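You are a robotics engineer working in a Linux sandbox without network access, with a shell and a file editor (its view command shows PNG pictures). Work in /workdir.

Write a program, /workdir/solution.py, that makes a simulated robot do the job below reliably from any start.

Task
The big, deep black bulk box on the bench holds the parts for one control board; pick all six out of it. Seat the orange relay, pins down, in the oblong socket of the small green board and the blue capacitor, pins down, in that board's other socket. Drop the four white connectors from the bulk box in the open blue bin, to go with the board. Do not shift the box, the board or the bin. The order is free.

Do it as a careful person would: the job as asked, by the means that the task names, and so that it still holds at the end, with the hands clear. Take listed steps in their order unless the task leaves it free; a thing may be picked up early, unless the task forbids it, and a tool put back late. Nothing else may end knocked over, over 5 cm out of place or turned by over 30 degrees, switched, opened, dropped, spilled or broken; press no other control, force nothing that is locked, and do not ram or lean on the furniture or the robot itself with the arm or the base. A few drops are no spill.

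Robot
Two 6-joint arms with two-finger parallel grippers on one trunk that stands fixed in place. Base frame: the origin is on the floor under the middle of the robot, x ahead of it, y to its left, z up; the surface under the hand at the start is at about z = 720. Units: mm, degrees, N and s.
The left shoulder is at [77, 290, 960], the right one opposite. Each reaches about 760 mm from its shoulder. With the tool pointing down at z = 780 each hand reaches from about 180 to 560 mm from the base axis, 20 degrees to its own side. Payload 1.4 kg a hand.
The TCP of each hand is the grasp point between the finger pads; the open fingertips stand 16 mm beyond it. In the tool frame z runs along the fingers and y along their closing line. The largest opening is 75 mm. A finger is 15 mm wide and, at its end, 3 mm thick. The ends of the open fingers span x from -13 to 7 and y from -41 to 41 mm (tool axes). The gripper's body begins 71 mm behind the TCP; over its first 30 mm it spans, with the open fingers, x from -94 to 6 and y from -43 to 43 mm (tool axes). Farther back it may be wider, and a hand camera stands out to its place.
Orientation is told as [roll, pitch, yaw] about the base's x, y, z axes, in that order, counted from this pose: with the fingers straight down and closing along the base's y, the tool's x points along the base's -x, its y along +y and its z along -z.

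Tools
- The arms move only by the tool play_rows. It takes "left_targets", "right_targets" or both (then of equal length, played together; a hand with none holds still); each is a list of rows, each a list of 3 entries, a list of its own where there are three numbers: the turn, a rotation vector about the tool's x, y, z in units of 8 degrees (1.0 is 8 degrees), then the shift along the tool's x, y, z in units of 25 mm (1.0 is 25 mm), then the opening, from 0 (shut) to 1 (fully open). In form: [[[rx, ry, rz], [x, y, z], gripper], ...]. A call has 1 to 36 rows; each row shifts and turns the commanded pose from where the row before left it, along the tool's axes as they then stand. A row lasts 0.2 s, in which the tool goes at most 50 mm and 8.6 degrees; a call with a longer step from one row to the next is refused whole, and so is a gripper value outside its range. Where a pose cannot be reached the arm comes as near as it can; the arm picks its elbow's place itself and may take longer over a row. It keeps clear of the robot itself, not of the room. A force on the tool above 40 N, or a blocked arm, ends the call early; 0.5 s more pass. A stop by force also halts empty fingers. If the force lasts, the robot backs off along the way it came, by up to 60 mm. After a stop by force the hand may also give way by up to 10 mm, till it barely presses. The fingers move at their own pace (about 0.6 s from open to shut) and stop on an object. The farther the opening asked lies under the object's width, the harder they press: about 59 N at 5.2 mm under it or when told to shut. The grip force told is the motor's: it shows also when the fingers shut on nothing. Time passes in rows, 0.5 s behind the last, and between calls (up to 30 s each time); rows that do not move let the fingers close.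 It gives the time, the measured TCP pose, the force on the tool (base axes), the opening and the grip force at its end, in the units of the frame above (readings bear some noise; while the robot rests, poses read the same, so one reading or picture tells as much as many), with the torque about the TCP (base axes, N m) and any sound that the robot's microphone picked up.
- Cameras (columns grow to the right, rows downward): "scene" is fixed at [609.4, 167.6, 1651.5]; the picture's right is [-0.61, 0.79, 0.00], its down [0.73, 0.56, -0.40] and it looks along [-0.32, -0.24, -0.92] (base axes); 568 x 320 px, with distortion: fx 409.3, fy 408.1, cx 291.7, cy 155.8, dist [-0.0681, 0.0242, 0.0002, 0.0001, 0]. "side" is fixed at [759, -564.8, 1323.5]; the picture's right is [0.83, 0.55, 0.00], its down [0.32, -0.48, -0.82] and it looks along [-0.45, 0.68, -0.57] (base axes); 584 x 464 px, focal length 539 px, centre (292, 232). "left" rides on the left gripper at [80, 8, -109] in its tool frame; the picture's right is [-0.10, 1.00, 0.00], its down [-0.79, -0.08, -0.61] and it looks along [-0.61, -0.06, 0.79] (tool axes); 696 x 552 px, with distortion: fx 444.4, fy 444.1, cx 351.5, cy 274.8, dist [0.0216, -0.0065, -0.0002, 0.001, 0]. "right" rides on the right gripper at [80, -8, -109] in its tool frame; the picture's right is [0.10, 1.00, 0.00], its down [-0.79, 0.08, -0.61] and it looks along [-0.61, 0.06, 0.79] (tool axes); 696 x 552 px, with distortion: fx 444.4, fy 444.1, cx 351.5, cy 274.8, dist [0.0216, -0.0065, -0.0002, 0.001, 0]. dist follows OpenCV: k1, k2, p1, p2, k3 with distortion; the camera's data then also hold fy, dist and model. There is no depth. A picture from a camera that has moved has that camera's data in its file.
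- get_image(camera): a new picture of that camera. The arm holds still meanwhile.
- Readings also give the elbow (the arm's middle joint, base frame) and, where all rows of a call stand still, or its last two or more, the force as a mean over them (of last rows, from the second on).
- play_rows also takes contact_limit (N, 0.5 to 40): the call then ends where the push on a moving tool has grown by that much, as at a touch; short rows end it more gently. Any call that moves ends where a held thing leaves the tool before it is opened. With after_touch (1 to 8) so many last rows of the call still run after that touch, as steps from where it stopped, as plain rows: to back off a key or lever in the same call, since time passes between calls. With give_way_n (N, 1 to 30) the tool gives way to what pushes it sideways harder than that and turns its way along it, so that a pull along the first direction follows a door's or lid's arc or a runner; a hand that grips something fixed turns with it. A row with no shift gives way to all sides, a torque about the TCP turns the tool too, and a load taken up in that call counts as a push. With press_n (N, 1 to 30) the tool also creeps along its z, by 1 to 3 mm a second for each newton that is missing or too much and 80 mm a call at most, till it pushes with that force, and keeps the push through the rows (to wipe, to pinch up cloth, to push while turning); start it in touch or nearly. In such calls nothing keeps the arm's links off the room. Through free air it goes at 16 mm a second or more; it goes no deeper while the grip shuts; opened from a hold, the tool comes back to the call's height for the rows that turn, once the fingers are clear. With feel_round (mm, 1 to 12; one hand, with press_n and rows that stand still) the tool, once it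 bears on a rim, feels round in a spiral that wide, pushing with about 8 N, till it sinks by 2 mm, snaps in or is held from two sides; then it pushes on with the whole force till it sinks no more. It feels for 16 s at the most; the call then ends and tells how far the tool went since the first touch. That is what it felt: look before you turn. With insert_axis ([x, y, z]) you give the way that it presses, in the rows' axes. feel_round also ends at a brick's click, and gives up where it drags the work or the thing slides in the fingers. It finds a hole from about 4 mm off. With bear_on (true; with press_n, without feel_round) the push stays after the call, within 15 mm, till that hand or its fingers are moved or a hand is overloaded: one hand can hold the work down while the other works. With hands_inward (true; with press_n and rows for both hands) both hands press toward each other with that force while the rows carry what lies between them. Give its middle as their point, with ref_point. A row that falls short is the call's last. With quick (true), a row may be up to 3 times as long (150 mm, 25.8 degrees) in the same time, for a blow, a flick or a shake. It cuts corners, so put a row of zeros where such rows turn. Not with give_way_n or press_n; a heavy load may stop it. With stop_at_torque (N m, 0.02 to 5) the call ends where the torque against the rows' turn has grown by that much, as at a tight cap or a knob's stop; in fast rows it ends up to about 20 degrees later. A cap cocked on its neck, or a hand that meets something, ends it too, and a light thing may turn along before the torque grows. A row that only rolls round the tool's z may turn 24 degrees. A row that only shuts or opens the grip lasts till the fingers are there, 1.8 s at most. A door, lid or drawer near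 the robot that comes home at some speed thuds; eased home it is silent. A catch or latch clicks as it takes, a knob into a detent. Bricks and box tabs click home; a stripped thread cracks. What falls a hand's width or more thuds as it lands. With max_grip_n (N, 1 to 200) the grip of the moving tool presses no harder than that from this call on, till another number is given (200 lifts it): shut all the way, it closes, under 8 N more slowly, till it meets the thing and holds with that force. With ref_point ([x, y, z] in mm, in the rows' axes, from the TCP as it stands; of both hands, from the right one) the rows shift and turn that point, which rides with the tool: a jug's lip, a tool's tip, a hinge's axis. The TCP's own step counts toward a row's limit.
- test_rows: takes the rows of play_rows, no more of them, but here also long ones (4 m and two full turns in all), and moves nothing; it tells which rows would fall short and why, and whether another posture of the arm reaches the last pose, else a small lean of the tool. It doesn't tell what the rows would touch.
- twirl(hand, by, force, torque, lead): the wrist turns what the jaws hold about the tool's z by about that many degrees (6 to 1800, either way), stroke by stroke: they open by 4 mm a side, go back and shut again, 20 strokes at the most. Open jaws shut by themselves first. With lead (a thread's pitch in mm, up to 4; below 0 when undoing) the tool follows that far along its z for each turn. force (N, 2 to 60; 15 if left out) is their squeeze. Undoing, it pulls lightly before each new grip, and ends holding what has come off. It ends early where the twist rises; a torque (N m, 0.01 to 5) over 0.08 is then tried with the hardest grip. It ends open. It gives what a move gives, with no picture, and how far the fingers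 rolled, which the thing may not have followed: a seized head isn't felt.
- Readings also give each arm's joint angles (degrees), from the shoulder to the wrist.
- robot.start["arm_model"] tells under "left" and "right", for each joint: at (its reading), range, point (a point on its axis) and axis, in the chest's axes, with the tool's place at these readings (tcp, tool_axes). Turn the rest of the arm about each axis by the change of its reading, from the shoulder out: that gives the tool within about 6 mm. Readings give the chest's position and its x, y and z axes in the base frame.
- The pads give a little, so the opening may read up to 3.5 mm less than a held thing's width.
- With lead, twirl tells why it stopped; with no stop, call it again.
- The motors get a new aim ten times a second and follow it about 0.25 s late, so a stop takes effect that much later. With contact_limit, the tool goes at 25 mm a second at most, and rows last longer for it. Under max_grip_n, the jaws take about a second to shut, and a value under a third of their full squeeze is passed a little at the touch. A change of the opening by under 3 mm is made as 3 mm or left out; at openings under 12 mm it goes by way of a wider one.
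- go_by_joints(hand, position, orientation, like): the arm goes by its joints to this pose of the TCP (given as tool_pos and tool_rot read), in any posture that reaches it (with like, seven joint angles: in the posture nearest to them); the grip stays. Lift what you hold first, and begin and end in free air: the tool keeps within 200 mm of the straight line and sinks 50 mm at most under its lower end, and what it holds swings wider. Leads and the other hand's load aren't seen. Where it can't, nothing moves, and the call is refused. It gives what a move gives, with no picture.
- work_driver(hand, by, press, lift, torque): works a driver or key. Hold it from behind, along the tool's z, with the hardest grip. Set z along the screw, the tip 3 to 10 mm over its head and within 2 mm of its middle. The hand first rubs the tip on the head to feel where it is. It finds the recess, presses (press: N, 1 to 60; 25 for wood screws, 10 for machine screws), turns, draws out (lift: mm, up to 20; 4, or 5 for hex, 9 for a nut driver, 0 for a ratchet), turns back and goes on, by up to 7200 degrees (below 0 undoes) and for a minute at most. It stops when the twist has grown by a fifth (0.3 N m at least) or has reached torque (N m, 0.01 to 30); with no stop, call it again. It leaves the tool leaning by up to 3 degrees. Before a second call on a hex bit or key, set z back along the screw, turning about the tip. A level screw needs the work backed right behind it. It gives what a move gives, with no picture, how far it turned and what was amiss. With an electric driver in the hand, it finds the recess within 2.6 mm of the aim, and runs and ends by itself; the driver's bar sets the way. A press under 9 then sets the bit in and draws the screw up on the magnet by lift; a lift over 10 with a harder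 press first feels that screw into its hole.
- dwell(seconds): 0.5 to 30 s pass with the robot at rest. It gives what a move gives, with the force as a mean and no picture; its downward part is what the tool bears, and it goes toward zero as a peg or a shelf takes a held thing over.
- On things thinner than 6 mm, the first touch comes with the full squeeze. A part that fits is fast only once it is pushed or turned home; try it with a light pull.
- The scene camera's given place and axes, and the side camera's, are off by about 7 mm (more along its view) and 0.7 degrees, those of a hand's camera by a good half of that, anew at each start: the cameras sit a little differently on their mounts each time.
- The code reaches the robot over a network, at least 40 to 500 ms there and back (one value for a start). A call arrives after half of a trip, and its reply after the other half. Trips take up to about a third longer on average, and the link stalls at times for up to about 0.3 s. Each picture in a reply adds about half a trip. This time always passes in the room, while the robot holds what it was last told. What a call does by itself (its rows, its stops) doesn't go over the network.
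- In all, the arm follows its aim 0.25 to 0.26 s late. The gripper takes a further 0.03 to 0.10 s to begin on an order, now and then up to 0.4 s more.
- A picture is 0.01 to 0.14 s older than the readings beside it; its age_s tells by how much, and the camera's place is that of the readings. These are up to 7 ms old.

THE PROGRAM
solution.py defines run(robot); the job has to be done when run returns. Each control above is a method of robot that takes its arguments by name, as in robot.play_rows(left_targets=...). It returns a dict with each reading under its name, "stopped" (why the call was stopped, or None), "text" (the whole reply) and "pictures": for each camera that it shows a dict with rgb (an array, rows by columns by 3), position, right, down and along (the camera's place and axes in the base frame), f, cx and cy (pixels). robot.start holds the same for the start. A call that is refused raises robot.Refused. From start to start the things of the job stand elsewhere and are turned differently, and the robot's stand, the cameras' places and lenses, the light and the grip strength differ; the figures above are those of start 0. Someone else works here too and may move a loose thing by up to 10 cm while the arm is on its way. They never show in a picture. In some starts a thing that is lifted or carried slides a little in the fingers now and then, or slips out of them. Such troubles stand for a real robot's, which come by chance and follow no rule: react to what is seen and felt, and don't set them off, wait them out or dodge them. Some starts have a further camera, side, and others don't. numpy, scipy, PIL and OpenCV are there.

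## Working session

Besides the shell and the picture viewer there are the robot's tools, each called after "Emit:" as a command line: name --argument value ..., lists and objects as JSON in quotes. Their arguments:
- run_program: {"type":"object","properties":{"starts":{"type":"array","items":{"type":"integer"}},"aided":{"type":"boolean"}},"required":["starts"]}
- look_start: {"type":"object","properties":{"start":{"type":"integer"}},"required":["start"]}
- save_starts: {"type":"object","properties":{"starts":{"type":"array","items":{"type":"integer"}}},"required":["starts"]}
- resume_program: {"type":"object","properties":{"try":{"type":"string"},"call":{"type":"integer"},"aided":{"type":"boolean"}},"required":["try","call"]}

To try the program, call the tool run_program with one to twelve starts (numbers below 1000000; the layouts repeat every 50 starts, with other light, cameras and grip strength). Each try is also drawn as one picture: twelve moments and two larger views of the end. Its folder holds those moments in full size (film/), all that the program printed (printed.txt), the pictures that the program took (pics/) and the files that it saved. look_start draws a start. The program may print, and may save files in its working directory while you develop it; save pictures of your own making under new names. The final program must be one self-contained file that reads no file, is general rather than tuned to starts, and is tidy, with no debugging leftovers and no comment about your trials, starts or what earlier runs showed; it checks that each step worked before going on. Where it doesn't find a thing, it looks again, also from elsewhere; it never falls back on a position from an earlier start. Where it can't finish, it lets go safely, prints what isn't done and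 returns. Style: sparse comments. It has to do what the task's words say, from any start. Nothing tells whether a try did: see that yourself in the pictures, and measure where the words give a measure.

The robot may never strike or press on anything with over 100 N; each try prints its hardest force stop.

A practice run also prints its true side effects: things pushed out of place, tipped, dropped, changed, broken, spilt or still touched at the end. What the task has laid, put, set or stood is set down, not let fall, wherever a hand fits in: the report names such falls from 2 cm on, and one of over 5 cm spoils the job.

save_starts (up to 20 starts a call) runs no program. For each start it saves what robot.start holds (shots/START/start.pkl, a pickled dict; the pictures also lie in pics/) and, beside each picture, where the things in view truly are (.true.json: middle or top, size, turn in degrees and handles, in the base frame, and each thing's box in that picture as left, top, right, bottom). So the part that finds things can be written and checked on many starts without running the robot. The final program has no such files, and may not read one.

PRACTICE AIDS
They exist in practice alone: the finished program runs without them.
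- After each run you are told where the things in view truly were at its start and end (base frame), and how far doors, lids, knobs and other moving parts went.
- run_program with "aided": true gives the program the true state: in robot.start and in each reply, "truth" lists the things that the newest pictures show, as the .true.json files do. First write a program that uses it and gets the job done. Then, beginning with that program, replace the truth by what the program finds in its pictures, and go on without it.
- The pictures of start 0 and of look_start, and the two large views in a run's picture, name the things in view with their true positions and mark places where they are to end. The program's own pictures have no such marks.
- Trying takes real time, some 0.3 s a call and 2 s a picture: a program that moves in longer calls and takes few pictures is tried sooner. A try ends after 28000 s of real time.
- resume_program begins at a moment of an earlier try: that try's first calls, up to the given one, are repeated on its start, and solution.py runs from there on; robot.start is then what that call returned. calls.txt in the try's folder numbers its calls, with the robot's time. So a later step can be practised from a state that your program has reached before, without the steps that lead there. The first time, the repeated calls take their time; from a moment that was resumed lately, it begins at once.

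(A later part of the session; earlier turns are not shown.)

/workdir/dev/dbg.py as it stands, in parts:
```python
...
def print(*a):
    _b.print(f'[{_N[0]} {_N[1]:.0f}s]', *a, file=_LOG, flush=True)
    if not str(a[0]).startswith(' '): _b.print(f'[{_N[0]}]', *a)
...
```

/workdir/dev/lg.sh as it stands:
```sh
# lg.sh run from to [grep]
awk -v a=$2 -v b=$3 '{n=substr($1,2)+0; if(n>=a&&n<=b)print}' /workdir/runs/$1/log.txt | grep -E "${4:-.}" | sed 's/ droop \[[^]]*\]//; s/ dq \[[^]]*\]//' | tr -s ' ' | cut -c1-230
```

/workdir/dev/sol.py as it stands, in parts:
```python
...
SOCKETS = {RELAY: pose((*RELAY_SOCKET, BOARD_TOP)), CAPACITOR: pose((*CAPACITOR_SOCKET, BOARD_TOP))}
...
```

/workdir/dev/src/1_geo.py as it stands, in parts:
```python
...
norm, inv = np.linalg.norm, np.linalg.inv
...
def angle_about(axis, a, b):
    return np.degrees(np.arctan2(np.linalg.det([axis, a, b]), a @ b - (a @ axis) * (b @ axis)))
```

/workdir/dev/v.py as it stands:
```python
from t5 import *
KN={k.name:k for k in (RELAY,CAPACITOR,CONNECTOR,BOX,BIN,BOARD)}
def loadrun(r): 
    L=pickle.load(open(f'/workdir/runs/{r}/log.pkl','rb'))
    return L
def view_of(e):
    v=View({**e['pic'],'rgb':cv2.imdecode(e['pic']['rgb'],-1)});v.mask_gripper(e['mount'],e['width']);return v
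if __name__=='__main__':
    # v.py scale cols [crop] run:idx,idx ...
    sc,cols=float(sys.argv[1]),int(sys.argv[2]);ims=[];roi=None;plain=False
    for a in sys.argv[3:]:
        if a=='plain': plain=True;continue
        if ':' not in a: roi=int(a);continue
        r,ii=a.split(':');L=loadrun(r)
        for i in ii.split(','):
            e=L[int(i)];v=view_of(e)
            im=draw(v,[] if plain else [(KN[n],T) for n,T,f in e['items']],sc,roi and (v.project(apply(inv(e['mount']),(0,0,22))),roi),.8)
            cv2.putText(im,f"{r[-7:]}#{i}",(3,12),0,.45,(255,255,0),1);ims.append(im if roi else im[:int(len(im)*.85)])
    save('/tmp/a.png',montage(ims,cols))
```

Emit:
run_program --starts '[2,5,13,17,18,21]'

```text
start 2: the program ran to its end; ended at 472 s after 257 calls; force stops 0; side effects: none; picture: runs/011_start2/film.png
truly, at the start (base frame, mm): orange relay middle [360.0, 55.0, 736.0], turned -90.0 degrees; green board relay socket top [439.0, -152.0, 728.0], turned 144.0 degrees; blue capacitor middle [420.0, 55.0, 738.0], turned -90.0 degrees; green board capacitor socket top [391.0, -117.0, 728.0], turned 144.0 degrees; white connector middle [420.0, 150.0, 732.0], turned -70.0 degrees; blue parts bin middle [595.0, -40.0, 745.0], turned -90.0 degrees; white connector middle [425.0, 110.0, 732.0], turned -20.0 degrees; white connector middle [365.0, 150.0, 732.0], turned -90.0 degrees; white connector middle [360.0, 110.0, 732.0], turned -45.0 degrees; black bulk box middle [380.0, 110.0, 762.0], turned 0.0 degrees; green control board middle [418.0, -122.0, 727.0], turned 144.0 degrees; parts scale tare button middle [554.0, 235.0, 739.0], slid to -0.0 (shut 0.0, open 2.0); board brush middle [560.0, 130.0, 736.0], turned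 0.0 degrees; job card middle [400.0, 450.0, 720.0], turned -90.0 degrees; flux remover spray button middle [670.0, 135.0, 862.0], slid to -0.0 (shut 0.0, open 3.0); sponge middle [580.0, -210.0, 736.0]
truly, at the end (base frame, mm): orange relay middle [298.0, 1.0, 736.0], turned -88.0 degrees; green board relay socket top [439.0, -152.0, 728.0], turned 144.0 degrees; blue capacitor middle [389.0, -116.0, 742.0], turned 42.0 degrees; green board capacitor socket top [390.0, -117.0, 728.0], turned 144.0 degrees; white connector middle [558.0, 8.0, 732.0], turned 24.0 degrees; blue parts bin middle [595.0, -40.0, 745.0], turned -90.0 degrees; white connector middle [649.0, 7.0, 732.0], turned 17.0 degrees; white connector middle [595.0, 23.0, 731.0], turned -78.0 degrees; white connector middle [603.0, -70.0, 732.0], turned 73.0 degrees; job card middle [400.0, 450.0, 720.0], turned -90.0 degrees; black bulk box middle [380.0, 110.0, 762.0], turned 0.0 degrees; parts scale tare button middle [554.0, 235.0, 739.0], slid to -0.0 (shut 0.0, open 2.0); blue wiping cloth middle [482.0, -592.0, 801.0], its own corners [[359.0, -466.0, 801.0], [355.0, -705.0, 802.0], [596.0, -712.0, 801.0], [601.0, -473.0, 801.0]], 100% lying open; green control board middle [418.0, -122.0, 727.0], turned 144.0 degrees; blue ink pad middle [400.0, 600.0, 726.0], turned -90.0 degrees; sponge middle [580.0, -210.0, 736.0]
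truly, parts that move: parts scale tare button slides from 0 (shut) to 2 (open) mm: -0 at the start, -0 to -0 on the way, -0 at the end; flux remover spray button slides from 0 (shut) to 3 (open) mm: -0 at the start, -0 to -0 on the way, -0 at the end; print button slides from 0 (shut) to 3 (open) mm: -0 at the start, -0 to -0 on the way, -0 at the end; label printer switch turns from 0 (shut) to 60 (open) degrees: 0 at the start, 0 to 0 on the way, 0 at the end; label printer lid turns from 0 (shut) to 100 (open) degrees: -0 at the start, -0 to -0 on the way, -0 at the end
[12] right relay cost 0.5
[18] Setback: the relay is not where it was
[22] right relay no plan
[27] left relay no plan
[42] Setback: no relay is to be found
[57] Setback: no relay is to be found
[58] right capacitor cost 0.7
[112] right connector cost 2.6
[134] right connector cost 2.8
[144] Setback: the connector is not where it was
[148] right connector no plan
[155] left connector cost 4.2
[176] left connector cost 4.7
[199] left connector cost 4.9
[238] Setback: no relay is to be found
[253] Setback: no relay is to be found
[257] left to do [1, 0, 0]
[257] real 862 cpu 43 sim 472 pics 110

start 5: the program ran to its end; ended at 317 s after 190 calls; force stops 0; side effects: none; picture: runs/011_start5/film.png
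truly, at the start (base frame, mm): orange relay middle [310.0, 105.0, 736.0], turned -90.0 degrees; green board relay socket top [354.0, -151.0, 728.0], turned -3.0 degrees; blue capacitor middle [370.0, 105.0, 738.0], turned -90.0 degrees; green board capacitor socket top [414.0, -154.0, 728.0], turned -3.0 degrees; white connector middle [370.0, 200.0, 732.0], turned -70.0 degrees; blue parts bin middle [545.0, 10.0, 745.0], turned -90.0 degrees; white connector middle [375.0, 160.0, 732.0], turned -20.0 degrees; white connector middle [315.0, 200.0, 732.0], turned -90.0 degrees; white connector middle [310.0, 160.0, 732.0], turned -45.0 degrees; black bulk box middle [330.0, 160.0, 762.0], turned 0.0 degrees; green control board middle [388.0, -165.0, 727.0], turned -3.0 degrees; board brush middle [510.0, 180.0, 736.0], turned 0.0 degrees; sponge middle [530.0, -160.0, 736.0]; flux remover spray button middle [620.0, 185.0, 862.0], slid to -0.0 (shut 0.0, open 3.0); parts scale tare button middle [504.0, 285.0, 739.0], slid to -0.0 (shut 0.0, open 2.0); flux remover can middle [620.0, 185.0, 785.0], turned -90.0 degrees
truly, at the end (base frame, mm): orange relay middle [353.0, -151.0, 740.0], turned -3.0 degrees; green board relay socket top [354.0, -151.0, 728.0], turned -3.0 degrees; blue capacitor middle [414.0, -154.0, 742.0], turned 125.0 degrees; green board capacitor socket top [414.0, -154.0, 728.0], turned -3.0 degrees; white connector middle [570.0, 60.0, 732.0], turned -67.0 degrees; blue parts bin middle [545.0, 10.0, 745.0], turned -90.0 degrees; white connector middle [571.0, -29.0, 731.0], turned 139.0 degrees; white connector middle [545.0, 1.0, 732.0], turned -150.0 degrees; white connector middle [545.0, -53.0, 732.0], turned 69.0 degrees;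 blue wiping cloth middle [432.0, -542.0, 801.0], its own corners [[309.0, -416.0, 801.0], [305.0, -655.0, 802.0], [546.0, -662.0, 801.0], [551.0, -423.0, 801.0]], 100% lying open; parts scale tare button middle [504.0, 285.0, 739.0], slid to -0.0 (shut 0.0, open 2.0); job card middle [350.0, 500.0, 720.0], turned -90.0 degrees; black bulk box middle [330.0, 160.0, 762.0], turned 0.0 degrees; green control board middle [388.0, -165.0, 727.0], turned -3.0 degrees; board brush middle [510.0, 180.0, 736.0], turned 0.0 degrees; flux remover spray button middle [620.0, 185.0, 862.0], slid to -0.0 (shut 0.0, open 3.0)
truly, parts that move: flux remover spray button slides from 0 (shut) to 3 (open) mm: -0 at the start, -0 to -0 on the way, -0 at the end; parts scale tare button slides from 0 (shut) to 2 (open) mm: -0 at the start, -0 to -0 on the way, -0 at the end; top cabinet drawer slides from 0 (shut) to 420 (open) mm: 0 at the start, 0 to 0 on the way, 0 at the end; print button slides from 0 (shut) to 3 (open) mm: -0 at the start, -0 to -0 on the way, -0 at the end; label printer switch turns from 0 (shut) to 60 (open) degrees: 0 at the start, 0 to 0 on the way, 0 at the end
[14] right relay cost 0.4
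[46] right capacitor cost 0.4
[82] right connector cost 1.7
[103] right connector cost 2.7
[128] right connector no plan
[135] left connector cost 2.9
[159] left connector cost 2.0
[190] left to do [0, 0, 0]
[190] real 630 cpu 26 sim 316 pics 79

start 13: the program crashed; ended at 454 s after 258 calls; force stops 0; side effects: none; picture: runs/011_start13/film.png
truly, at the start (base frame, mm): orange relay middle [360.0, 5.0, 736.0], turned -90.0 degrees; green board relay socket top [334.0, -152.0, 728.0], turned 2.0 degrees; blue capacitor middle [420.0, 5.0, 738.0], turned -90.0 degrees; green board capacitor socket top [394.0, -150.0, 728.0], turned 2.0 degrees; white connector middle [420.0, 100.0, 732.0], turned -70.0 degrees; blue parts bin middle [595.0, -90.0, 745.0], turned -90.0 degrees; white connector middle [425.0, 60.0, 732.0], turned -20.0 degrees; white connector middle [365.0, 100.0, 732.0], turned -90.0 degrees; white connector middle [360.0, 60.0, 732.0], turned -45.0 degrees; black bulk box middle [380.0, 60.0, 762.0], turned 0.0 degrees; green control board middle [369.0, -163.0, 727.0], turned 2.0 degrees; parts scale tare button middle [554.0, 185.0, 739.0], slid to -0.0 (shut 0.0, open 2.0); board brush middle [560.0, 80.0, 736.0], turned 0.0 degrees; sponge middle [580.0, -260.0, 736.0]; job card middle [400.0, 400.0, 720.0], turned -90.0 degrees; flux remover spray button middle [670.0, 85.0, 862.0], slid to -0.0 (shut 0.0, open 3.0)
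truly, at the end (base frame, mm): orange relay middle [332.0, -152.0, 740.0], turned -178.0 degrees; green board relay socket top [333.0, -152.0, 728.0], turned 2.0 degrees; blue capacitor middle [393.0, -150.0, 742.0], turned 88.0 degrees; green board capacitor socket top [393.0, -150.0, 728.0], turned 2.0 degrees; white connector middle [646.0, -85.0, 731.0], turned -65.0 degrees; blue parts bin middle [595.0, -90.0, 745.0], turned -90.0 degrees; white connector middle [598.0, -106.0, 732.0], turned -112.0 degrees; white connector middle [606.0, -140.0, 732.0], turned -161.0 degrees; white connector middle [581.0, -72.0, 732.0], turned -66.0 degrees; print button middle [750.0, -43.0, 784.0], slid to -0.0 (shut 0.0, open 3.0); flux remover can middle [670.0, 85.0, 785.0], turned -90.0 degrees; label printer switch middle [750.0, 13.0, 789.0], turned to 0.0 degrees (shut 0.0, open 60.0); board brush middle [560.0, 80.0, 736.0], turned 0.0 degrees; flux remover spray button middle [670.0, 85.0, 862.0], slid to -0.0 (shut 0.0, open 3.0); label printer middle [790.0, -15.0, 762.0], turned -90.0 degrees; rubber stamp middle [790.0, -125.0, 759.0], turned 0.0 degrees
truly, parts that move: parts scale tare button slides from 0 (shut) to 2 (open) mm: -0 at the start, -0 to -0 on the way, -0 at the end; flux remover spray button slides from 0 (shut) to 3 (open) mm: -0 at the start, -0 to -0 on the way, -0 at the end; print button slides from 0 (shut) to 3 (open) mm: -0 at the start, -0 to -0 on the way, -0 at the end; label printer switch turns from 0 (shut) to 60 (open) degrees: 0 at the start, 0 to 0 on the way, 0 at the end; label printer lid turns from 0 (shut) to 100 (open) degrees: -0 at the start, -0 to -0 on the way, -0 at the end
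[8] right relay cost 0.3
[42] right capacitor cost 0.1
[154] right connector cost 1.5
[175] right connector cost 1.6
[203] right connector cost 3.0
[225] right connector no plan
[231] left connector cost 9.2
[258] real 826 cpu 25 sim 453 pics 99
Traceback (most recent call last):
  File "solution.py", line 1189, in run
    try: _run(_R(robot))
         ~~~~^^^^^^^^^^^
  File "solution.py", line 1136, in run
    Job(robot).work()
    ~~~~~~~~~~~~~~~^^
  File "solution.py", line 1130, in work
    self.active.survey(self.active.scene.bin.middle)
                       ^^^^^^^^^^^^^^^^^^^^^^^^^^^^
  File "solution.py", line 407, in middle
    return apply(self.T, self.kind.middle)
  File "solution.py", line 51, in apply
    return np.asarray(points, float) @ T[:3, :3].T + T[:3, 3]
                                       ~^^^^^^^^
TypeError: 'NoneType' object is not subscriptable

start 17: the program ran to its end; ended at 613 s after 270 calls; force stops 0; side effects: none; picture: runs/011_start17/film.png
truly, at the start (base frame, mm): orange relay middle [410.0, 5.0, 736.0], turned -90.0 degrees; green board relay socket top [419.0, -245.0, 728.0], turned -13.0 degrees; blue capacitor middle [470.0, 5.0, 738.0], turned -90.0 degrees; green board capacitor socket top [477.0, -259.0, 728.0], turned -13.0 degrees; white connector middle [470.0, 100.0, 732.0], turned -70.0 degrees; blue parts bin middle [645.0, -90.0, 745.0], turned -90.0 degrees; white connector middle [475.0, 60.0, 732.0], turned -20.0 degrees; white connector middle [415.0, 100.0, 732.0], turned -90.0 degrees; white connector middle [410.0, 60.0, 732.0], turned -45.0 degrees; black bulk box middle [430.0, 60.0, 762.0], turned 0.0 degrees; green control board middle [450.0, -265.0, 727.0], turned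 -13.0 degrees; board brush middle [610.0, 80.0, 736.0], turned 0.0 degrees; parts scale tare button middle [604.0, 185.0, 739.0], slid to -0.0 (shut 0.0, open 2.0); job card middle [450.0, 400.0, 720.0], turned -90.0 degrees; sponge middle [630.0, -260.0, 736.0]; flux remover spray button middle [720.0, 85.0, 862.0], slid to -0.0 (shut 0.0, open 3.0)
truly, at the end (base frame, mm): orange relay middle [418.0, -245.0, 740.0], turned 167.0 degrees; green board relay socket top [418.0, -245.0, 728.0], turned -13.0 degrees; blue capacitor middle [477.0, -259.0, 742.0], turned -178.0 degrees; green board capacitor socket top [477.0, -259.0, 728.0], turned -13.0 degrees; white connector middle [470.0, 100.0, 732.0], turned -70.0 degrees; blue parts bin middle [645.0, -90.0, 745.0], turned -90.0 degrees; white connector middle [635.0, -126.0, 733.0], turned -134.0 degrees; white connector middle [658.0, -41.0, 733.0], turned -25.0 degrees; white connector middle [643.0, -144.0, 731.0], turned 92.0 degrees; job card middle [450.0, 400.0, 720.0], turned -90.0 degrees; green control board middle [450.0, -265.0, 727.0], turned -13.0 degrees; black bulk box middle [430.0, 60.0, 762.0], turned 0.0 degrees; sponge middle [630.0, -260.0, 736.0]; parts scale tare button middle [604.0, 185.0, 739.0], slid to -0.0 (shut 0.0, open 2.0); blue wiping cloth middle [532.0, -642.0, 801.0], its own corners [[409.0, -516.0, 801.0], [405.0, -755.0, 802.0], [646.0, -762.0, 801.0], [651.0, -523.0, 801.0]], 100% lying open; parts scale middle [690.0, 240.0, 729.0], turned -90.0 degrees
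truly, parts that move: parts scale tare button slides from 0 (shut) to 2 (open) mm: -0 at the start, -0 to -0 on the way, -0 at the end; flux remover spray button slides from 0 (shut) to 3 (open) mm: -0 at the start, -0 to -0 on the way, -0 at the end; print button slides from 0 (shut) to 3 (open) mm: -0 at the start, -0 to -0 on the way, -0 at the end; label printer switch turns from 0 (shut) to 60 (open) degrees: 0 at the start, 0 to 0 on the way, 0 at the end
[8] right relay cost 0.5
[47] right capacitor cost 1.0
[80] right connector cost 4.3
[101] right connector no plan
[114] left connector cost 12.4
[136] left connector no plan
[140] right connector cost 6.8
[167] right connector no plan
[167] right connector no plan
[171] left connector no plan
[171] Setback: no hand gets at a connector
[177] right connector no plan
[177] right connector no plan
[180] left connector no plan
[180] Setback: no hand gets at a connector
[186] right connector no plan
[186] right connector no plan
[189] left connector no plan
[189] Setback: no hand gets at a connector
[193] right connector no plan
[193] right connector no plan
[196] left connector no plan
[196] Setback: no hand gets at a connector
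[200] right connector no plan
[200] right connector no plan
[203] left connector no plan
[203] Setback: no hand gets at a connector
[207] right connector no plan
[207] right connector no plan
[210] left connector no plan
[210] Setback: no hand gets at a connector
[214] right connector no plan
[214] right connector no plan
[217] left connector no plan
[217] Setback: no hand gets at a connector
[221] right connector no plan
[221] right connector no plan
[224] left connector no plan
[224] Setback: no hand gets at a connector
[228] right connector no plan
[228] right connector no plan
[231] left connector no plan
[231] Setback: no hand gets at a connector
[235] right connector no plan
[235] right connector no plan
[238] left connector no plan
[238] Setback: no hand gets at a connector
[242] right connector no plan
[242] right connector no plan
[245] left connector no plan
[245] Setback: no hand gets at a connector
[249] right connector no plan
[249] right connector no plan
[252] left connector no plan
[252] Setback: no hand gets at a connector
[256] right connector no plan
[256] right connector no plan
[259] left connector no plan
[259] Setback: no hand gets at a connector
[263] right connector no plan
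[263] right connector no plan
[266] left connector no plan
[266] Setback: no hand gets at a connector
[270] left to do [0, 0, 1]
[270] real 986 cpu 60 sim 613 pics 112

start 18: the program crashed; ended at 697 s after 410 calls; force stops 0; side effects: none; picture: runs/011_start18/film.png
truly, at the start (base frame, mm): orange relay middle [410.0, 105.0, 736.0], turned -90.0 degrees; green board relay socket top [419.0, -172.0, 728.0], turned -155.0 degrees; blue capacitor middle [470.0, 105.0, 738.0], turned -90.0 degrees; green board capacitor socket top [364.0, -198.0, 728.0], turned -155.0 degrees; white connector middle [470.0, 200.0, 732.0], turned -70.0 degrees; blue parts bin middle [645.0, 10.0, 745.0], turned -90.0 degrees; white connector middle [475.0, 160.0, 732.0], turned -20.0 degrees; white connector middle [415.0, 200.0, 732.0], turned -90.0 degrees; white connector middle [410.0, 160.0, 732.0], turned -45.0 degrees; black bulk box middle [430.0, 160.0, 762.0], turned 0.0 degrees; green control board middle [382.0, -176.0, 727.0], turned -155.0 degrees; parts scale tare button middle [604.0, 285.0, 739.0], slid to -0.0 (shut 0.0, open 2.0); board brush middle [610.0, 180.0, 736.0], turned 0.0 degrees; job card middle [450.0, 500.0, 720.0], turned -90.0 degrees; flux remover spray button middle [720.0, 185.0, 862.0], slid to -0.0 (shut 0.0, open 3.0); flux remover can middle [720.0, 185.0, 785.0], turned -90.0 degrees
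truly, at the end (base frame, mm): orange relay middle [427.0, -168.0, 740.0], turned -154.0 degrees; green board relay socket top [428.0, -169.0, 728.0], turned -154.0 degrees; blue capacitor middle [373.0, -195.0, 742.0], turned 122.0 degrees; green board capacitor socket top [374.0, -195.0, 728.0], turned -154.0 degrees; white connector middle [685.0, 89.0, 732.0], turned 144.0 degrees; blue parts bin middle [645.0, 10.0, 745.0], turned -90.0 degrees; white connector middle [638.0, 9.0, 732.0], turned 64.0 degrees; white connector middle [606.0, 89.0, 731.0], turned 112.0 degrees; white connector middle [645.0, 44.0, 733.0], turned -23.0 degrees; board brush middle [610.0, 180.0, 736.0], turned 0.0 degrees; print button middle [800.0, 57.0, 784.0], slid to -0.0 (shut 0.0, open 3.0); sponge middle [630.0, -160.0, 736.0]; flux remover can middle [720.0, 185.0, 785.0], turned -90.0 degrees; label printer switch middle [800.0, 113.0, 789.0], turned to 0.0 degrees (shut 0.0, open 60.0); flux remover spray button middle [720.0, 185.0, 862.0], slid to -0.0 (shut 0.0, open 3.0); rubber stamp middle [840.0, -25.0, 759.0], turned 0.0 degrees
truly, parts that move: parts scale tare button slides from 0 (shut) to 2 (open) mm: -0 at the start, -0 to -0 on the way, -0 at the end; flux remover spray button slides from 0 (shut) to 3 (open) mm: -0 at the start, -0 to -0 on the way, -0 at the end; top cabinet drawer slides from 0 (shut) to 420 (open) mm: 0 at the start, 0 to 0 on the way, 0 at the end; print button slides from 0 (shut) to 3 (open) mm: -0 at the start, -0 to -0 on the way, -0 at the end; label printer switch turns from 0 (shut) to 60 (open) degrees: 0 at the start, 0 to 0 on the way, 0 at the end; label printer lid turns from 0 (shut) to 100 (open) degrees: -0 at the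 start, -0 to -0 on the way, -0 at the end
[8] right relay cost 4.0
[106] Setback: the relay does not enter its socket
[149] Setback: the board is not where it was
[163] right relay cost 1.2
[201] right capacitor no plan
[207] left capacitor cost 4.2
[232] right capacitor cost 1.0
[236] Setback: the capacitor is not where it was
[238] right capacitor no plan
[241] left capacitor cost 4.2
[271] right capacitor cost 1.2
[301] right connector no plan
[306] left connector cost 7.8
[327] left connector cost 7.7
[360] left connector cost 8.6
[387] left connector cost 9.5
[410] real 1297 cpu 55 sim 697 pics 166
Traceback (most recent call last):
  File "solution.py", line 1189, in run
    try: _run(_R(robot))
         ~~~~^^^^^^^^^^^
  File "solution.py", line 1136, in run
    Job(robot).work()
    ~~~~~~~~~~~~~~~^^
  File "solution.py", line 1130, in work
    self.active.survey(self.active.scene.bin.middle)
                       ^^^^^^^^^^^^^^^^^^^^^^^^^^^^
  File "solution.py", line 407, in middle
    return apply(self.T, self.kind.middle)
  File "solution.py", line 51, in apply
    return np.asarray(points, float) @ T[:3, :3].T + T[:3, 3]
                                       ~^^^^^^^^
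TypeError: 'NoneType' object is not subscriptable

start 21: the program crashed; ended at 478 s after 225 calls; force stops 0; side effects: none; picture: runs/011_start21/film.png
truly, at the start (base frame, mm): orange relay middle [410.0, 55.0, 736.0], turned -90.0 degrees; green board relay socket top [496.0, -223.0, 728.0], turned -155.0 degrees; blue capacitor middle [470.0, 55.0, 738.0], turned -90.0 degrees; green board capacitor socket top [442.0, -249.0, 728.0], turned -155.0 degrees; white connector middle [470.0, 150.0, 732.0], turned -70.0 degrees; blue parts bin middle [645.0, -40.0, 745.0], turned -90.0 degrees; white connector middle [475.0, 110.0, 732.0], turned -20.0 degrees; white connector middle [415.0, 150.0, 732.0], turned -90.0 degrees; white connector middle [410.0, 110.0, 732.0], turned -45.0 degrees; green control board middle [459.0, -227.0, 727.0], turned -155.0 degrees; black bulk box middle [430.0, 110.0, 762.0], turned 0.0 degrees; sponge middle [630.0, -210.0, 736.0]; parts scale tare button middle [604.0, 235.0, 739.0], slid to -0.0 (shut 0.0, open 2.0); board brush middle [610.0, 130.0, 736.0], turned 0.0 degrees; job card middle [450.0, 450.0, 720.0], turned -90.0 degrees
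truly, at the end (base frame, mm): orange relay middle [495.0, -223.0, 740.0], turned -155.0 degrees; green board relay socket top [495.0, -223.0, 728.0], turned -155.0 degrees; blue capacitor middle [443.0, -249.0, 742.0], turned 176.0 degrees; green board capacitor socket top [441.0, -249.0, 728.0], turned -155.0 degrees; white connector middle [669.0, 14.0, 732.0], turned 79.0 degrees; blue parts bin middle [645.0, -40.0, 745.0], turned -90.0 degrees; white connector middle [666.0, -79.0, 731.0], turned 56.0 degrees; white connector middle [679.0, -33.0, 731.0], turned -36.0 degrees; white connector middle [609.0, -18.0, 731.0], turned -80.0 degrees; sponge middle [630.0, -210.0, 736.0]; print button middle [800.0, 7.0, 784.0], slid to -0.0 (shut 0.0, open 3.0); board brush middle [610.0, 130.0, 736.0], turned 0.0 degrees; flux remover can middle [720.0, 135.0, 785.0], turned -90.0 degrees; label printer switch middle [800.0, 63.0, 789.0], turned to 0.0 degrees (shut 0.0, open 60.0); flux remover spray button middle [720.0, 135.0, 862.0], slid to -0.0 (shut 0.0, open 3.0); rubber stamp middle [840.0, -75.0, 759.0], turned 0.0 degrees
truly, parts that move: parts scale tare button slides from 0 (shut) to 2 (open) mm: -0 at the start, -0 to -0 on the way, -0 at the end; top cabinet drawer slides from 0 (shut) to 420 (open) mm: 0 at the start, 0 to 0 on the way, 0 at the end; flux remover spray button slides from 0 (shut) to 3 (open) mm: -0 at the start, -0 to -0 on the way, -0 at the end; print button slides from 0 (shut) to 3 (open) mm: -0 at the start, -0 to -0 on the way, -0 at the end; label printer switch turns from 0 (shut) to 60 (open) degrees: 0 at the start, 0 to 0 on the way, 0 at the end; label printer lid turns from 0 (shut) to 100 (open) degrees: -0 at the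 start, -0 to -0 on the way, -0 at the end
[8] right relay cost 0.7
[39] right capacitor cost 1.1
[73] Setback: the board is not where it was
[125] right connector no plan
[132] left connector cost 9.8
[158] left connector cost 9.9
[179] left connector cost 7.7
[201] left connector cost 8.8
[225] real 879 cpu 42 sim 477 pics 91
Traceback (most recent call last):
  File "solution.py", line 1189, in run
    try: _run(_R(robot))
         ~~~~^^^^^^^^^^^
  File "solution.py", line 1136, in run
    Job(robot).work()
    ~~~~~~~~~~~~~~~^^
  File "solution.py", line 1130, in work
    self.active.survey(self.active.scene.bin.middle)
                       ^^^^^^^^^^^^^^^^^^^^^^^^^^^^
  File "solution.py", line 407, in middle
    return apply(self.T, self.kind.middle)
  File "solution.py", line 51, in apply
    return np.asarray(points, float) @ T[:3, :3].T + T[:3, 3]
                                       ~^^^^^^^^
TypeError: 'NoneType' object is not subscriptable
```

```bash
cd /workdir/dev; bash lg.sh 011_start18 8 108 "look|misfit|Set|cost" | sed 's/con[*]*:[0-9/]* //g; s/box:[0-9/]* //; s/bin:[0-9/]* //; s/^\[\([0-9]*\) [0-9]*s\]/\1/' | awk '/misfit/{m=$0;sub(/^[0-9]* /,"",m);next}{print $0,m;m=""}' | head -42
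```

```text
8 right relay cost 4.0 
8 look#3 r [ 351.1 80.4 911.9] rel*:100/100/0 cap*:99/100/1 con*:96/100/0 
10 look#4 r [ 406.5 100.0 866.9] rel:100/81/6 cap:99/73/1 box:97/33/0 
12 look#5 r [ 411.0 99.6 805.7] rel:97/100/1 cap:98/100/3 con:91/100/0 
14 look#6 r [ 411.2 99.7 774.3] rel:99/38/3 cap:95/48/6 con:89/88/0 
16 look#7 r [ 408.1 100.5 752.0] 
19 look#8 r [ 410.6 100.5 766.9] cap:88/31/15 hold 27/45 w13.9 [ 2.5 -0.0 16.3] d[ 0.0 0.0 0.0 -0.0 -0.0 0.0] 
22 look#9 r [ 418.1 -170.8 862.0] hold 80/44 w13.9 [ 1.8 -0.2 14.4] d[-0.2 -0.3 -2.1 0.2 2.1 -0.2] 
24 look#10 r [ 411.7 -172.4 798.4] boa:86/38/7 hold 80/43 w13.9 [ 1.8 -0.3 14.4] d[-0.0 -0.1 -0.0 -0.0 -0.1 -0.0] misfit [-3.9 1.9 42.8 0.3 0.9 0.4]
26 look#11 r [ 416.0 -172.6 773.9] boa:85/43/4 hold 82/43 w13.9 [ 1.8 -0.4 14.4] d[ 0.0 -0.1 0.0 -0.0 0.0 -0.0] misfit [ 0.7 -0.1 18.4 0.3 -0.1 0.1]
31 look#12 r [ 415.9 -174.0 763.5] boa:83/50/28 hold 80/43 w13.9 [ 1.8 -0.4 14.4] d[ 0.0 -0.0 -0.0 -0.0 -0.0 -0.0] misfit [-0.5 -1.8 8.0 0.1 -0.1 0.0]
33 look#13 r [ 416.0 -172.4 764.4] boa:82/49/2 hold 82/43 w13.9 [ 1.9 -0.5 14.4] d[ 0.0 -0.0 -0.0 -0.0 -0.1 -0.0] misfit [ 0.2 -0.4 9.0 0.2 -0.2 0.0]
35 look#14 r [ 417.5 -171.3 760.1] boa:83/49/3 hold 81/43 w13.9 [ 1.9 -0.5 14.3] d[ 0.0 -0.0 -0.0 -0.0 0.0 -0.0] misfit [ 2.5 -0.2 4.9 0.0 -0.6 0.1]
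37 look#15 r [ 418.7 -170.5 789.5] boa:84/35/1 hold 79/43 w13.9 [ 1.9 -0.5 14.3] d[ 0.0 -0.0 -0.0 -0.0 -0.0 -0.0] misfit [ 2.2 -0.4 34.4 -0.2 -0.2 0.1]
39 look#16 r [ 412.8 -172.1 771.1] boa:84/48/5 hold 79/43 w13.9 [ 1.9 -0.5 14.3] d[ 0.0 -0.0 -0.0 -0.0 0.0 -0.0] misfit [-2.9 1.1 15.5 0.1 0.2 0.1]
43 look#17 r [ 415.6 -172.9 763.6] boa:83/50/9 hold 80/43 w13.9 [ 1.9 -0.5 14.3] d[ 0.0 0.0 -0.0 0.0 0.0 0.0] misfit [-0.9 -1.0 8.2 0.1 -0.1 -0.3]
45 look#18 r [ 415.9 -171.8 764.2] boa:82/49/2 hold 79/43 w13.9 [ 1.9 -0.5 14.3] d[ 0.0 -0.0 -0.0 -0.0 -0.0 -0.0] misfit [-0.2 -0.1 8.8 0.2 0.1 -0.0]
47 look#19 r [ 418.5 -170.5 760.1] boa:81/48/2 hold 79/44 w13.9 [ 1.9 -0.5 14.2] d[-0.0 -0.0 -0.0 -0.0 -0.1 -0.0] misfit [ 3.3 -0.1 5.1 0.1 -0.8 -0.0]
49 look#20 r [ 418.9 -170.1 789.5] boa:85/35/1 hold 79/43 w13.9 [ 1.9 -0.6 14.2] d[ 0.0 -0.0 -0.0 -0.0 0.0 -0.0] misfit [ 2.3 -0.2 34.4 -0.1 -0.2 0.0]
51 look#21 r [ 412.7 -172.3 770.7] boa:82/49/6 hold 79/43 w13.9 [ 1.9 -0.6 14.2] d[ 0.0 -0.0 0.0 -0.0 0.0 -0.0] misfit [-3.5 0.8 15.2 0.0 0.3 0.0]
53 look#22 r [ 415.4 -172.1 762.2] boa:81/50/7 hold 80/43 w13.9 [ 2.0 -0.5 14.2] d[ 0.0 0.0 -0.0 0.0 0.0 0.0] misfit [-0.7 -0.3 6.8 0.1 -0.0 0.0]
55 look#23 r [ 415.8 -171.7 763.5] boa:84/49/2 hold 80/43 w13.9 [ 2.0 -0.5 14.2] d[ 0.0 0.0 -0.0 -0.0 -0.0 -0.0] misfit [-0.3 -0.1 8.1 0.1 -0.1 -0.0]
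57 look#24 r [ 417.5 -170.8 760.1] boa:83/49/3 hold 80/43 w13.9 [ 2.0 -0.5 14.2] d[ 0.0 -0.0 -0.0 -0.0 -0.0 -0.0] misfit [ 2.1 -0.1 5.0 -0.0 -0.7 0.0]
59 look#25 r [ 417.1 -170.6 789.6] boa:86/37/2 hold 79/43 w13.9 [ 2.0 -0.6 14.2] d[-0.0 -0.0 -0.0 -0.0 -0.0 -0.0] misfit [ 0.4 0.1 34.4 -0.2 -0.3 0.0]
61 look#26 r [ 413.1 -172.1 770.3] boa:82/49/11 hold 79/43 w13.9 [ 2.0 -0.6 14.2] d[-0.0 -0.0 -0.0 -0.0 -0.0 -0.0] misfit [-3.1 0.8 14.8 0.1 0.3 -0.0]
64 look#27 r [ 415.5 -172.6 763.5] boa:84/50/19 hold 80/44 w13.9 [ 2.0 -0.5 14.2] d[ 0.0 0.0 0.0 0.0 0.0 0.0] misfit [-1.1 -1.0 8.0 -0.2 0.2 -0.0]
66 look#28 r [ 415.5 -171.0 764.8] boa:82/49/1 hold 80/44 w13.9 [ 2.0 -0.5 14.2] d[ 0.0 -0.0 -0.0 -0.0 0.0 -0.0] misfit [-0.5 0.4 9.3 -0.1 0.0 0.1]
68 look#29 r [ 415.2 -172.0 763.6] boa:83/50/2 hold 80/44 w13.9 [ 2.0 -0.5 14.1] d[-0.0 0.0 -0.0 -0.0 -0.1 -0.0] misfit [-1.3 -0.2 8.1 0.0 0.1 -0.2]
72 look#30 r [ 416.1 -170.9 764.1] boa:82/49/2 hold 80/44 w13.9 [ 2.0 -0.5 14.2] d[ 0.0 -0.0 0.0 -0.0 0.0 -0.0] misfit [ 0.2 0.3 8.7 0.0 -0.0 0.0]
74 look#31 r [ 419.2 -169.5 760.1] boa:82/48/8 hold 80/44 w13.9 [ 2.0 -0.5 14.2] d[ 0.0 -0.0 0.0 -0.0 0.0 -0.0] misfit [ 4.2 0.3 5.0 -0.1 -1.0 0.0]
76 look#32 r [ 419.3 -170.4 790.2] boa:83/32/7 hold 79/44 w13.9 [ 2.0 -0.6 14.1] d[ 0.0 -0.0 -0.0 0.0 -0.0 -0.0] misfit [ 2.7 -0.7 35.1 -0.3 -0.2 -0.1]
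78 look#33 r [ 412.4 -172.5 771.1] boa:82/49/2 hold 79/43 w13.9 [ 2.0 -0.6 14.2] d[ 0.0 -0.0 0.0 -0.0 0.0 -0.0] misfit [-4.1 0.7 15.7 0.1 0.2 0.4]
84 look#34 r [ 416.5 -173.0 764.8] boa:82/50/26 hold 79/44 w13.9 [ 2.0 -0.5 14.2] d[-0.0 0.0 -0.0 0.0 -0.0 0.0] misfit [-0.3 -1.6 9.4 -0.1 -0.3 0.1]
87 look#35 r [ 415.3 -171.8 764.4] boa:82/49/2 hold 80/44 w13.9 [ 2.0 -0.5 14.1] d[-0.0 0.0 -0.0 -0.0 -0.0 -0.0] misfit [-0.9 0.0 9.1 -0.0 -0.0 0.1]
89 look#36 r [ 414.6 -171.4 762.1] boa:81/50/5 hold 79/44 w13.9 [ 2.0 -0.5 14.1] d[ 0.0 -0.0 0.0 0.0 0.0 -0.0] misfit [-1.3 0.7 6.7 0.2 0.2 0.1]
92 look#37 r [ 415.7 -171.4 763.6] boa:82/49/1 hold 80/44 w13.9 [ 2.0 -0.5 14.1] d[-0.0 0.0 -0.0 0.0 -0.0 -0.0] misfit [-0.3 0.2 8.3 0.1 0.0 -0.1]
94 look#38 r [ 419.3 -169.8 760.2] boa:81/48/1 hold 80/44 w13.9 [ 2.0 -0.5 14.1] d[-0.0 0.0 -0.0 -0.0 -0.0 -0.0] misfit [ 4.3 0.1 5.1 -0.1 -1.0 -0.1]
96 look#39 r [ 418.5 -170.4 790.0] boa:84/35/1 hold 79/44 w13.9 [ 2.0 -0.6 14.1] d[ 0.0 -0.0 -0.0 -0.0 -0.0 -0.0] misfit [ 1.7 -0.5 34.8 -0.3 -0.6 -0.2]
98 look#40 r [ 413.2 -171.5 772.0] boa:83/48/12 hold 80/44 w13.9 [ 2.0 -0.6 14.1] d[ 0.0 -0.0 0.0 -0.0 0.0 -0.0] misfit [-2.9 1.4 16.4 0.2 0.3 0.2]
101 look#41 r [ 415.0 -172.7 763.9] boa:81/50/15 hold 80/44 w13.9 [ 2.0 -0.5 14.1] d[-0.0 0.0 -0.0 0.0 -0.0 0.0] misfit [-1.6 -0.6 8.4 0.1 -0.1 -0.2]
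103 look#42 r [ 415.8 -171.7 763.8] boa:83/49/1 hold 80/44 w13.9 [ 2.0 -0.5 14.1] d[-0.0 0.0 -0.0 -0.0 -0.0 -0.0] misfit [-0.6 -0.1 8.3 -0.1 -0.0 -0.0]
105 look#43 r [ 419.4 -170.3 760.4] boa:82/48/2 hold 80/44 w13.9 [ 2.0 -0.5 14.1] d[ 0.0 0.0 0.0 -0.0 -0.0 -0.0] misfit [ 4.0 -0.4 5.2 -0.2 -0.8 -0.0]
```

```bash
cd /workdir/dev; python3 v.py 2.6 4 90 011_start18:6,7,8,9,13,14,30,31; bash lg.sh 011_start18 66 76 "move"
```

```text
[67 107s] move r 7 err [-0.3 -0.6 -0.9] F [-2.3, -1.1, 3.3]
[69 109s] move r 7 err [-0.9 -1.0 -0.7] F [-0.9, -1.2, 0.5]
[70 111s] move r 7 err [-0.2 -0.9 0.0] F [1.1, 0.1, 0.3]
[71 114s] move r 7 err [ 0.5 0.3 0.0] F [0.8, -0.1, 1.3]
[73 116s] move r 7 err [ 4.6 0.8 6.6] F [0.7, -0.3, 4.7]
[75 119s] move r 9 err [ 4.6 0.1 3.8] F [-0.3, 0.3, -3.1]
```

View /tmp/a.png

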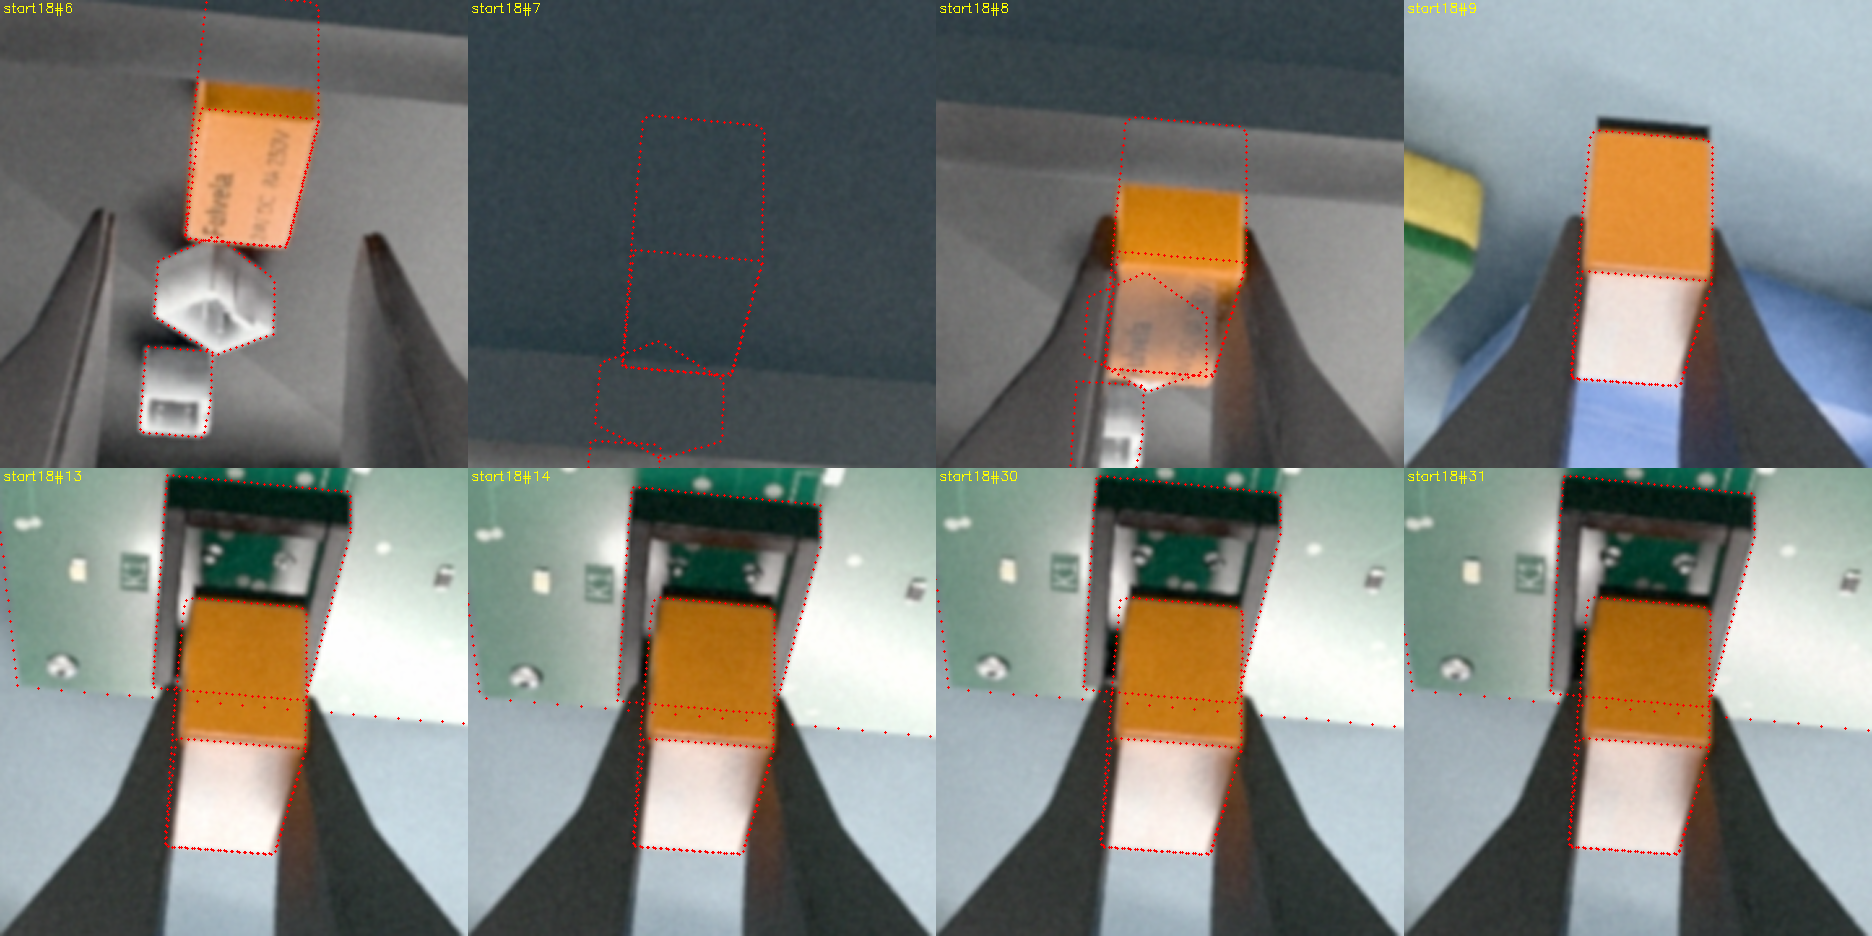

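```bash
cd /workdir/dev; cat > ins.py <<'E'
# insertion table in radial/tangential coordinates
from v import *
import glob
for r in sorted(sum([glob.glob(f'/workdir/runs/{a}*') for a in sys.argv[1:]],[])):
    r=r.split('/')[-1];L=loadrun(r);prev=None;out={}
    for i,e in enumerate(L):
        d={n:T for n,T,f in e['items']}
        if e['side']!='right' or e['width']>20 or 'board' not in d or e['items'][-1][0] not in('relay','capacitor'): prev=None;continue
        n=e['items'][-1][0];S=e['camera']@d['board']@SOCKETS[KN[n]];P=e['camera']@d[n];u=(S[:3,3]-[77,-290,0])*[1,1,0];u/=norm(u)
        m=np.array([u,np.cross(Z,u),Z])@(P-S)[:3,3]
        if prev is not None and m[2]<6.3 and prev[2]>6.3 and norm(m[:2])<10:
            tool=e['camera']@inv(e['mount'])
            out.setdefault(f"{n[:3]} R{norm(S[:2,3]-[77,-290]):.0f} spin{angle_about(Z,u,np.cross(tool[:3,1],Z))/20:.0f}",[]).append(f"#{i}({prev[0]:.1f},{prev[1]:.1f},{prev[2]:.1f})>({m[0]:.1f},{m[1]:.1f},{m[2]:.1f})")
        prev=m
    for k in out: print(r[4:],k,*out[k])
E
python3 ins.py 011 009
```

```text
start18 rel R361 spin0 #14(0.4,0.5,14.7)>(1.7,1.3,6.1) #16(1.5,0.9,8.0)>(2.9,2.3,3.8) #18(1.9,1.8,6.8)>(1.1,0.8,5.6) #23(2.5,1.6,7.4)>(0.3,0.7,2.5) #26(1.1,1.4,6.5)>(0.7,0.4,5.7) #30(2.1,1.1,7.0)>(-0.9,0.8,2.5) #33(2.2,0.9,8.2)>(4.3,2.2,3.7)
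start2 rel R393 spin-3 #14(0.7,-0.4,9.3)>(0.8,0.4,4.5) #18(1.7,-0.9,9.6)>(-1.0,-0.4,4.6)
start4 rel R297 spin2 #12(0.2,0.5,16.2)>(0.1,-1.0,6.3) #14(0.2,-1.1,6.5)>(0.0,-0.8,6.2)
start13 cap R336 spin-4 #26(-1.9,0.3,8.4)>(-1.1,0.0,4.0) #32(-0.3,0.1,8.6)>(-1.3,0.4,4.1)
start13 cap R335 spin-4 #38(-0.6,0.3,8.2)>(-0.8,0.5,4.1) #45(-1.4,-0.1,9.1)>(-1.8,0.6,4.3)
start17 rel R342 spin-1 #13(-0.6,-0.1,8.1)>(-0.8,-0.0,4.8)
start18 rel R366 spin0 #51(0.0,-0.4,7.8)>(2.6,0.1,6.3)
start21 cap R365 spin6 #26(0.2,1.1,6.8)>(0.8,1.6,5.3)
start21 cap R366 spin3 #37(0.6,-0.0,9.1)>(-3.0,0.1,2.2)
```

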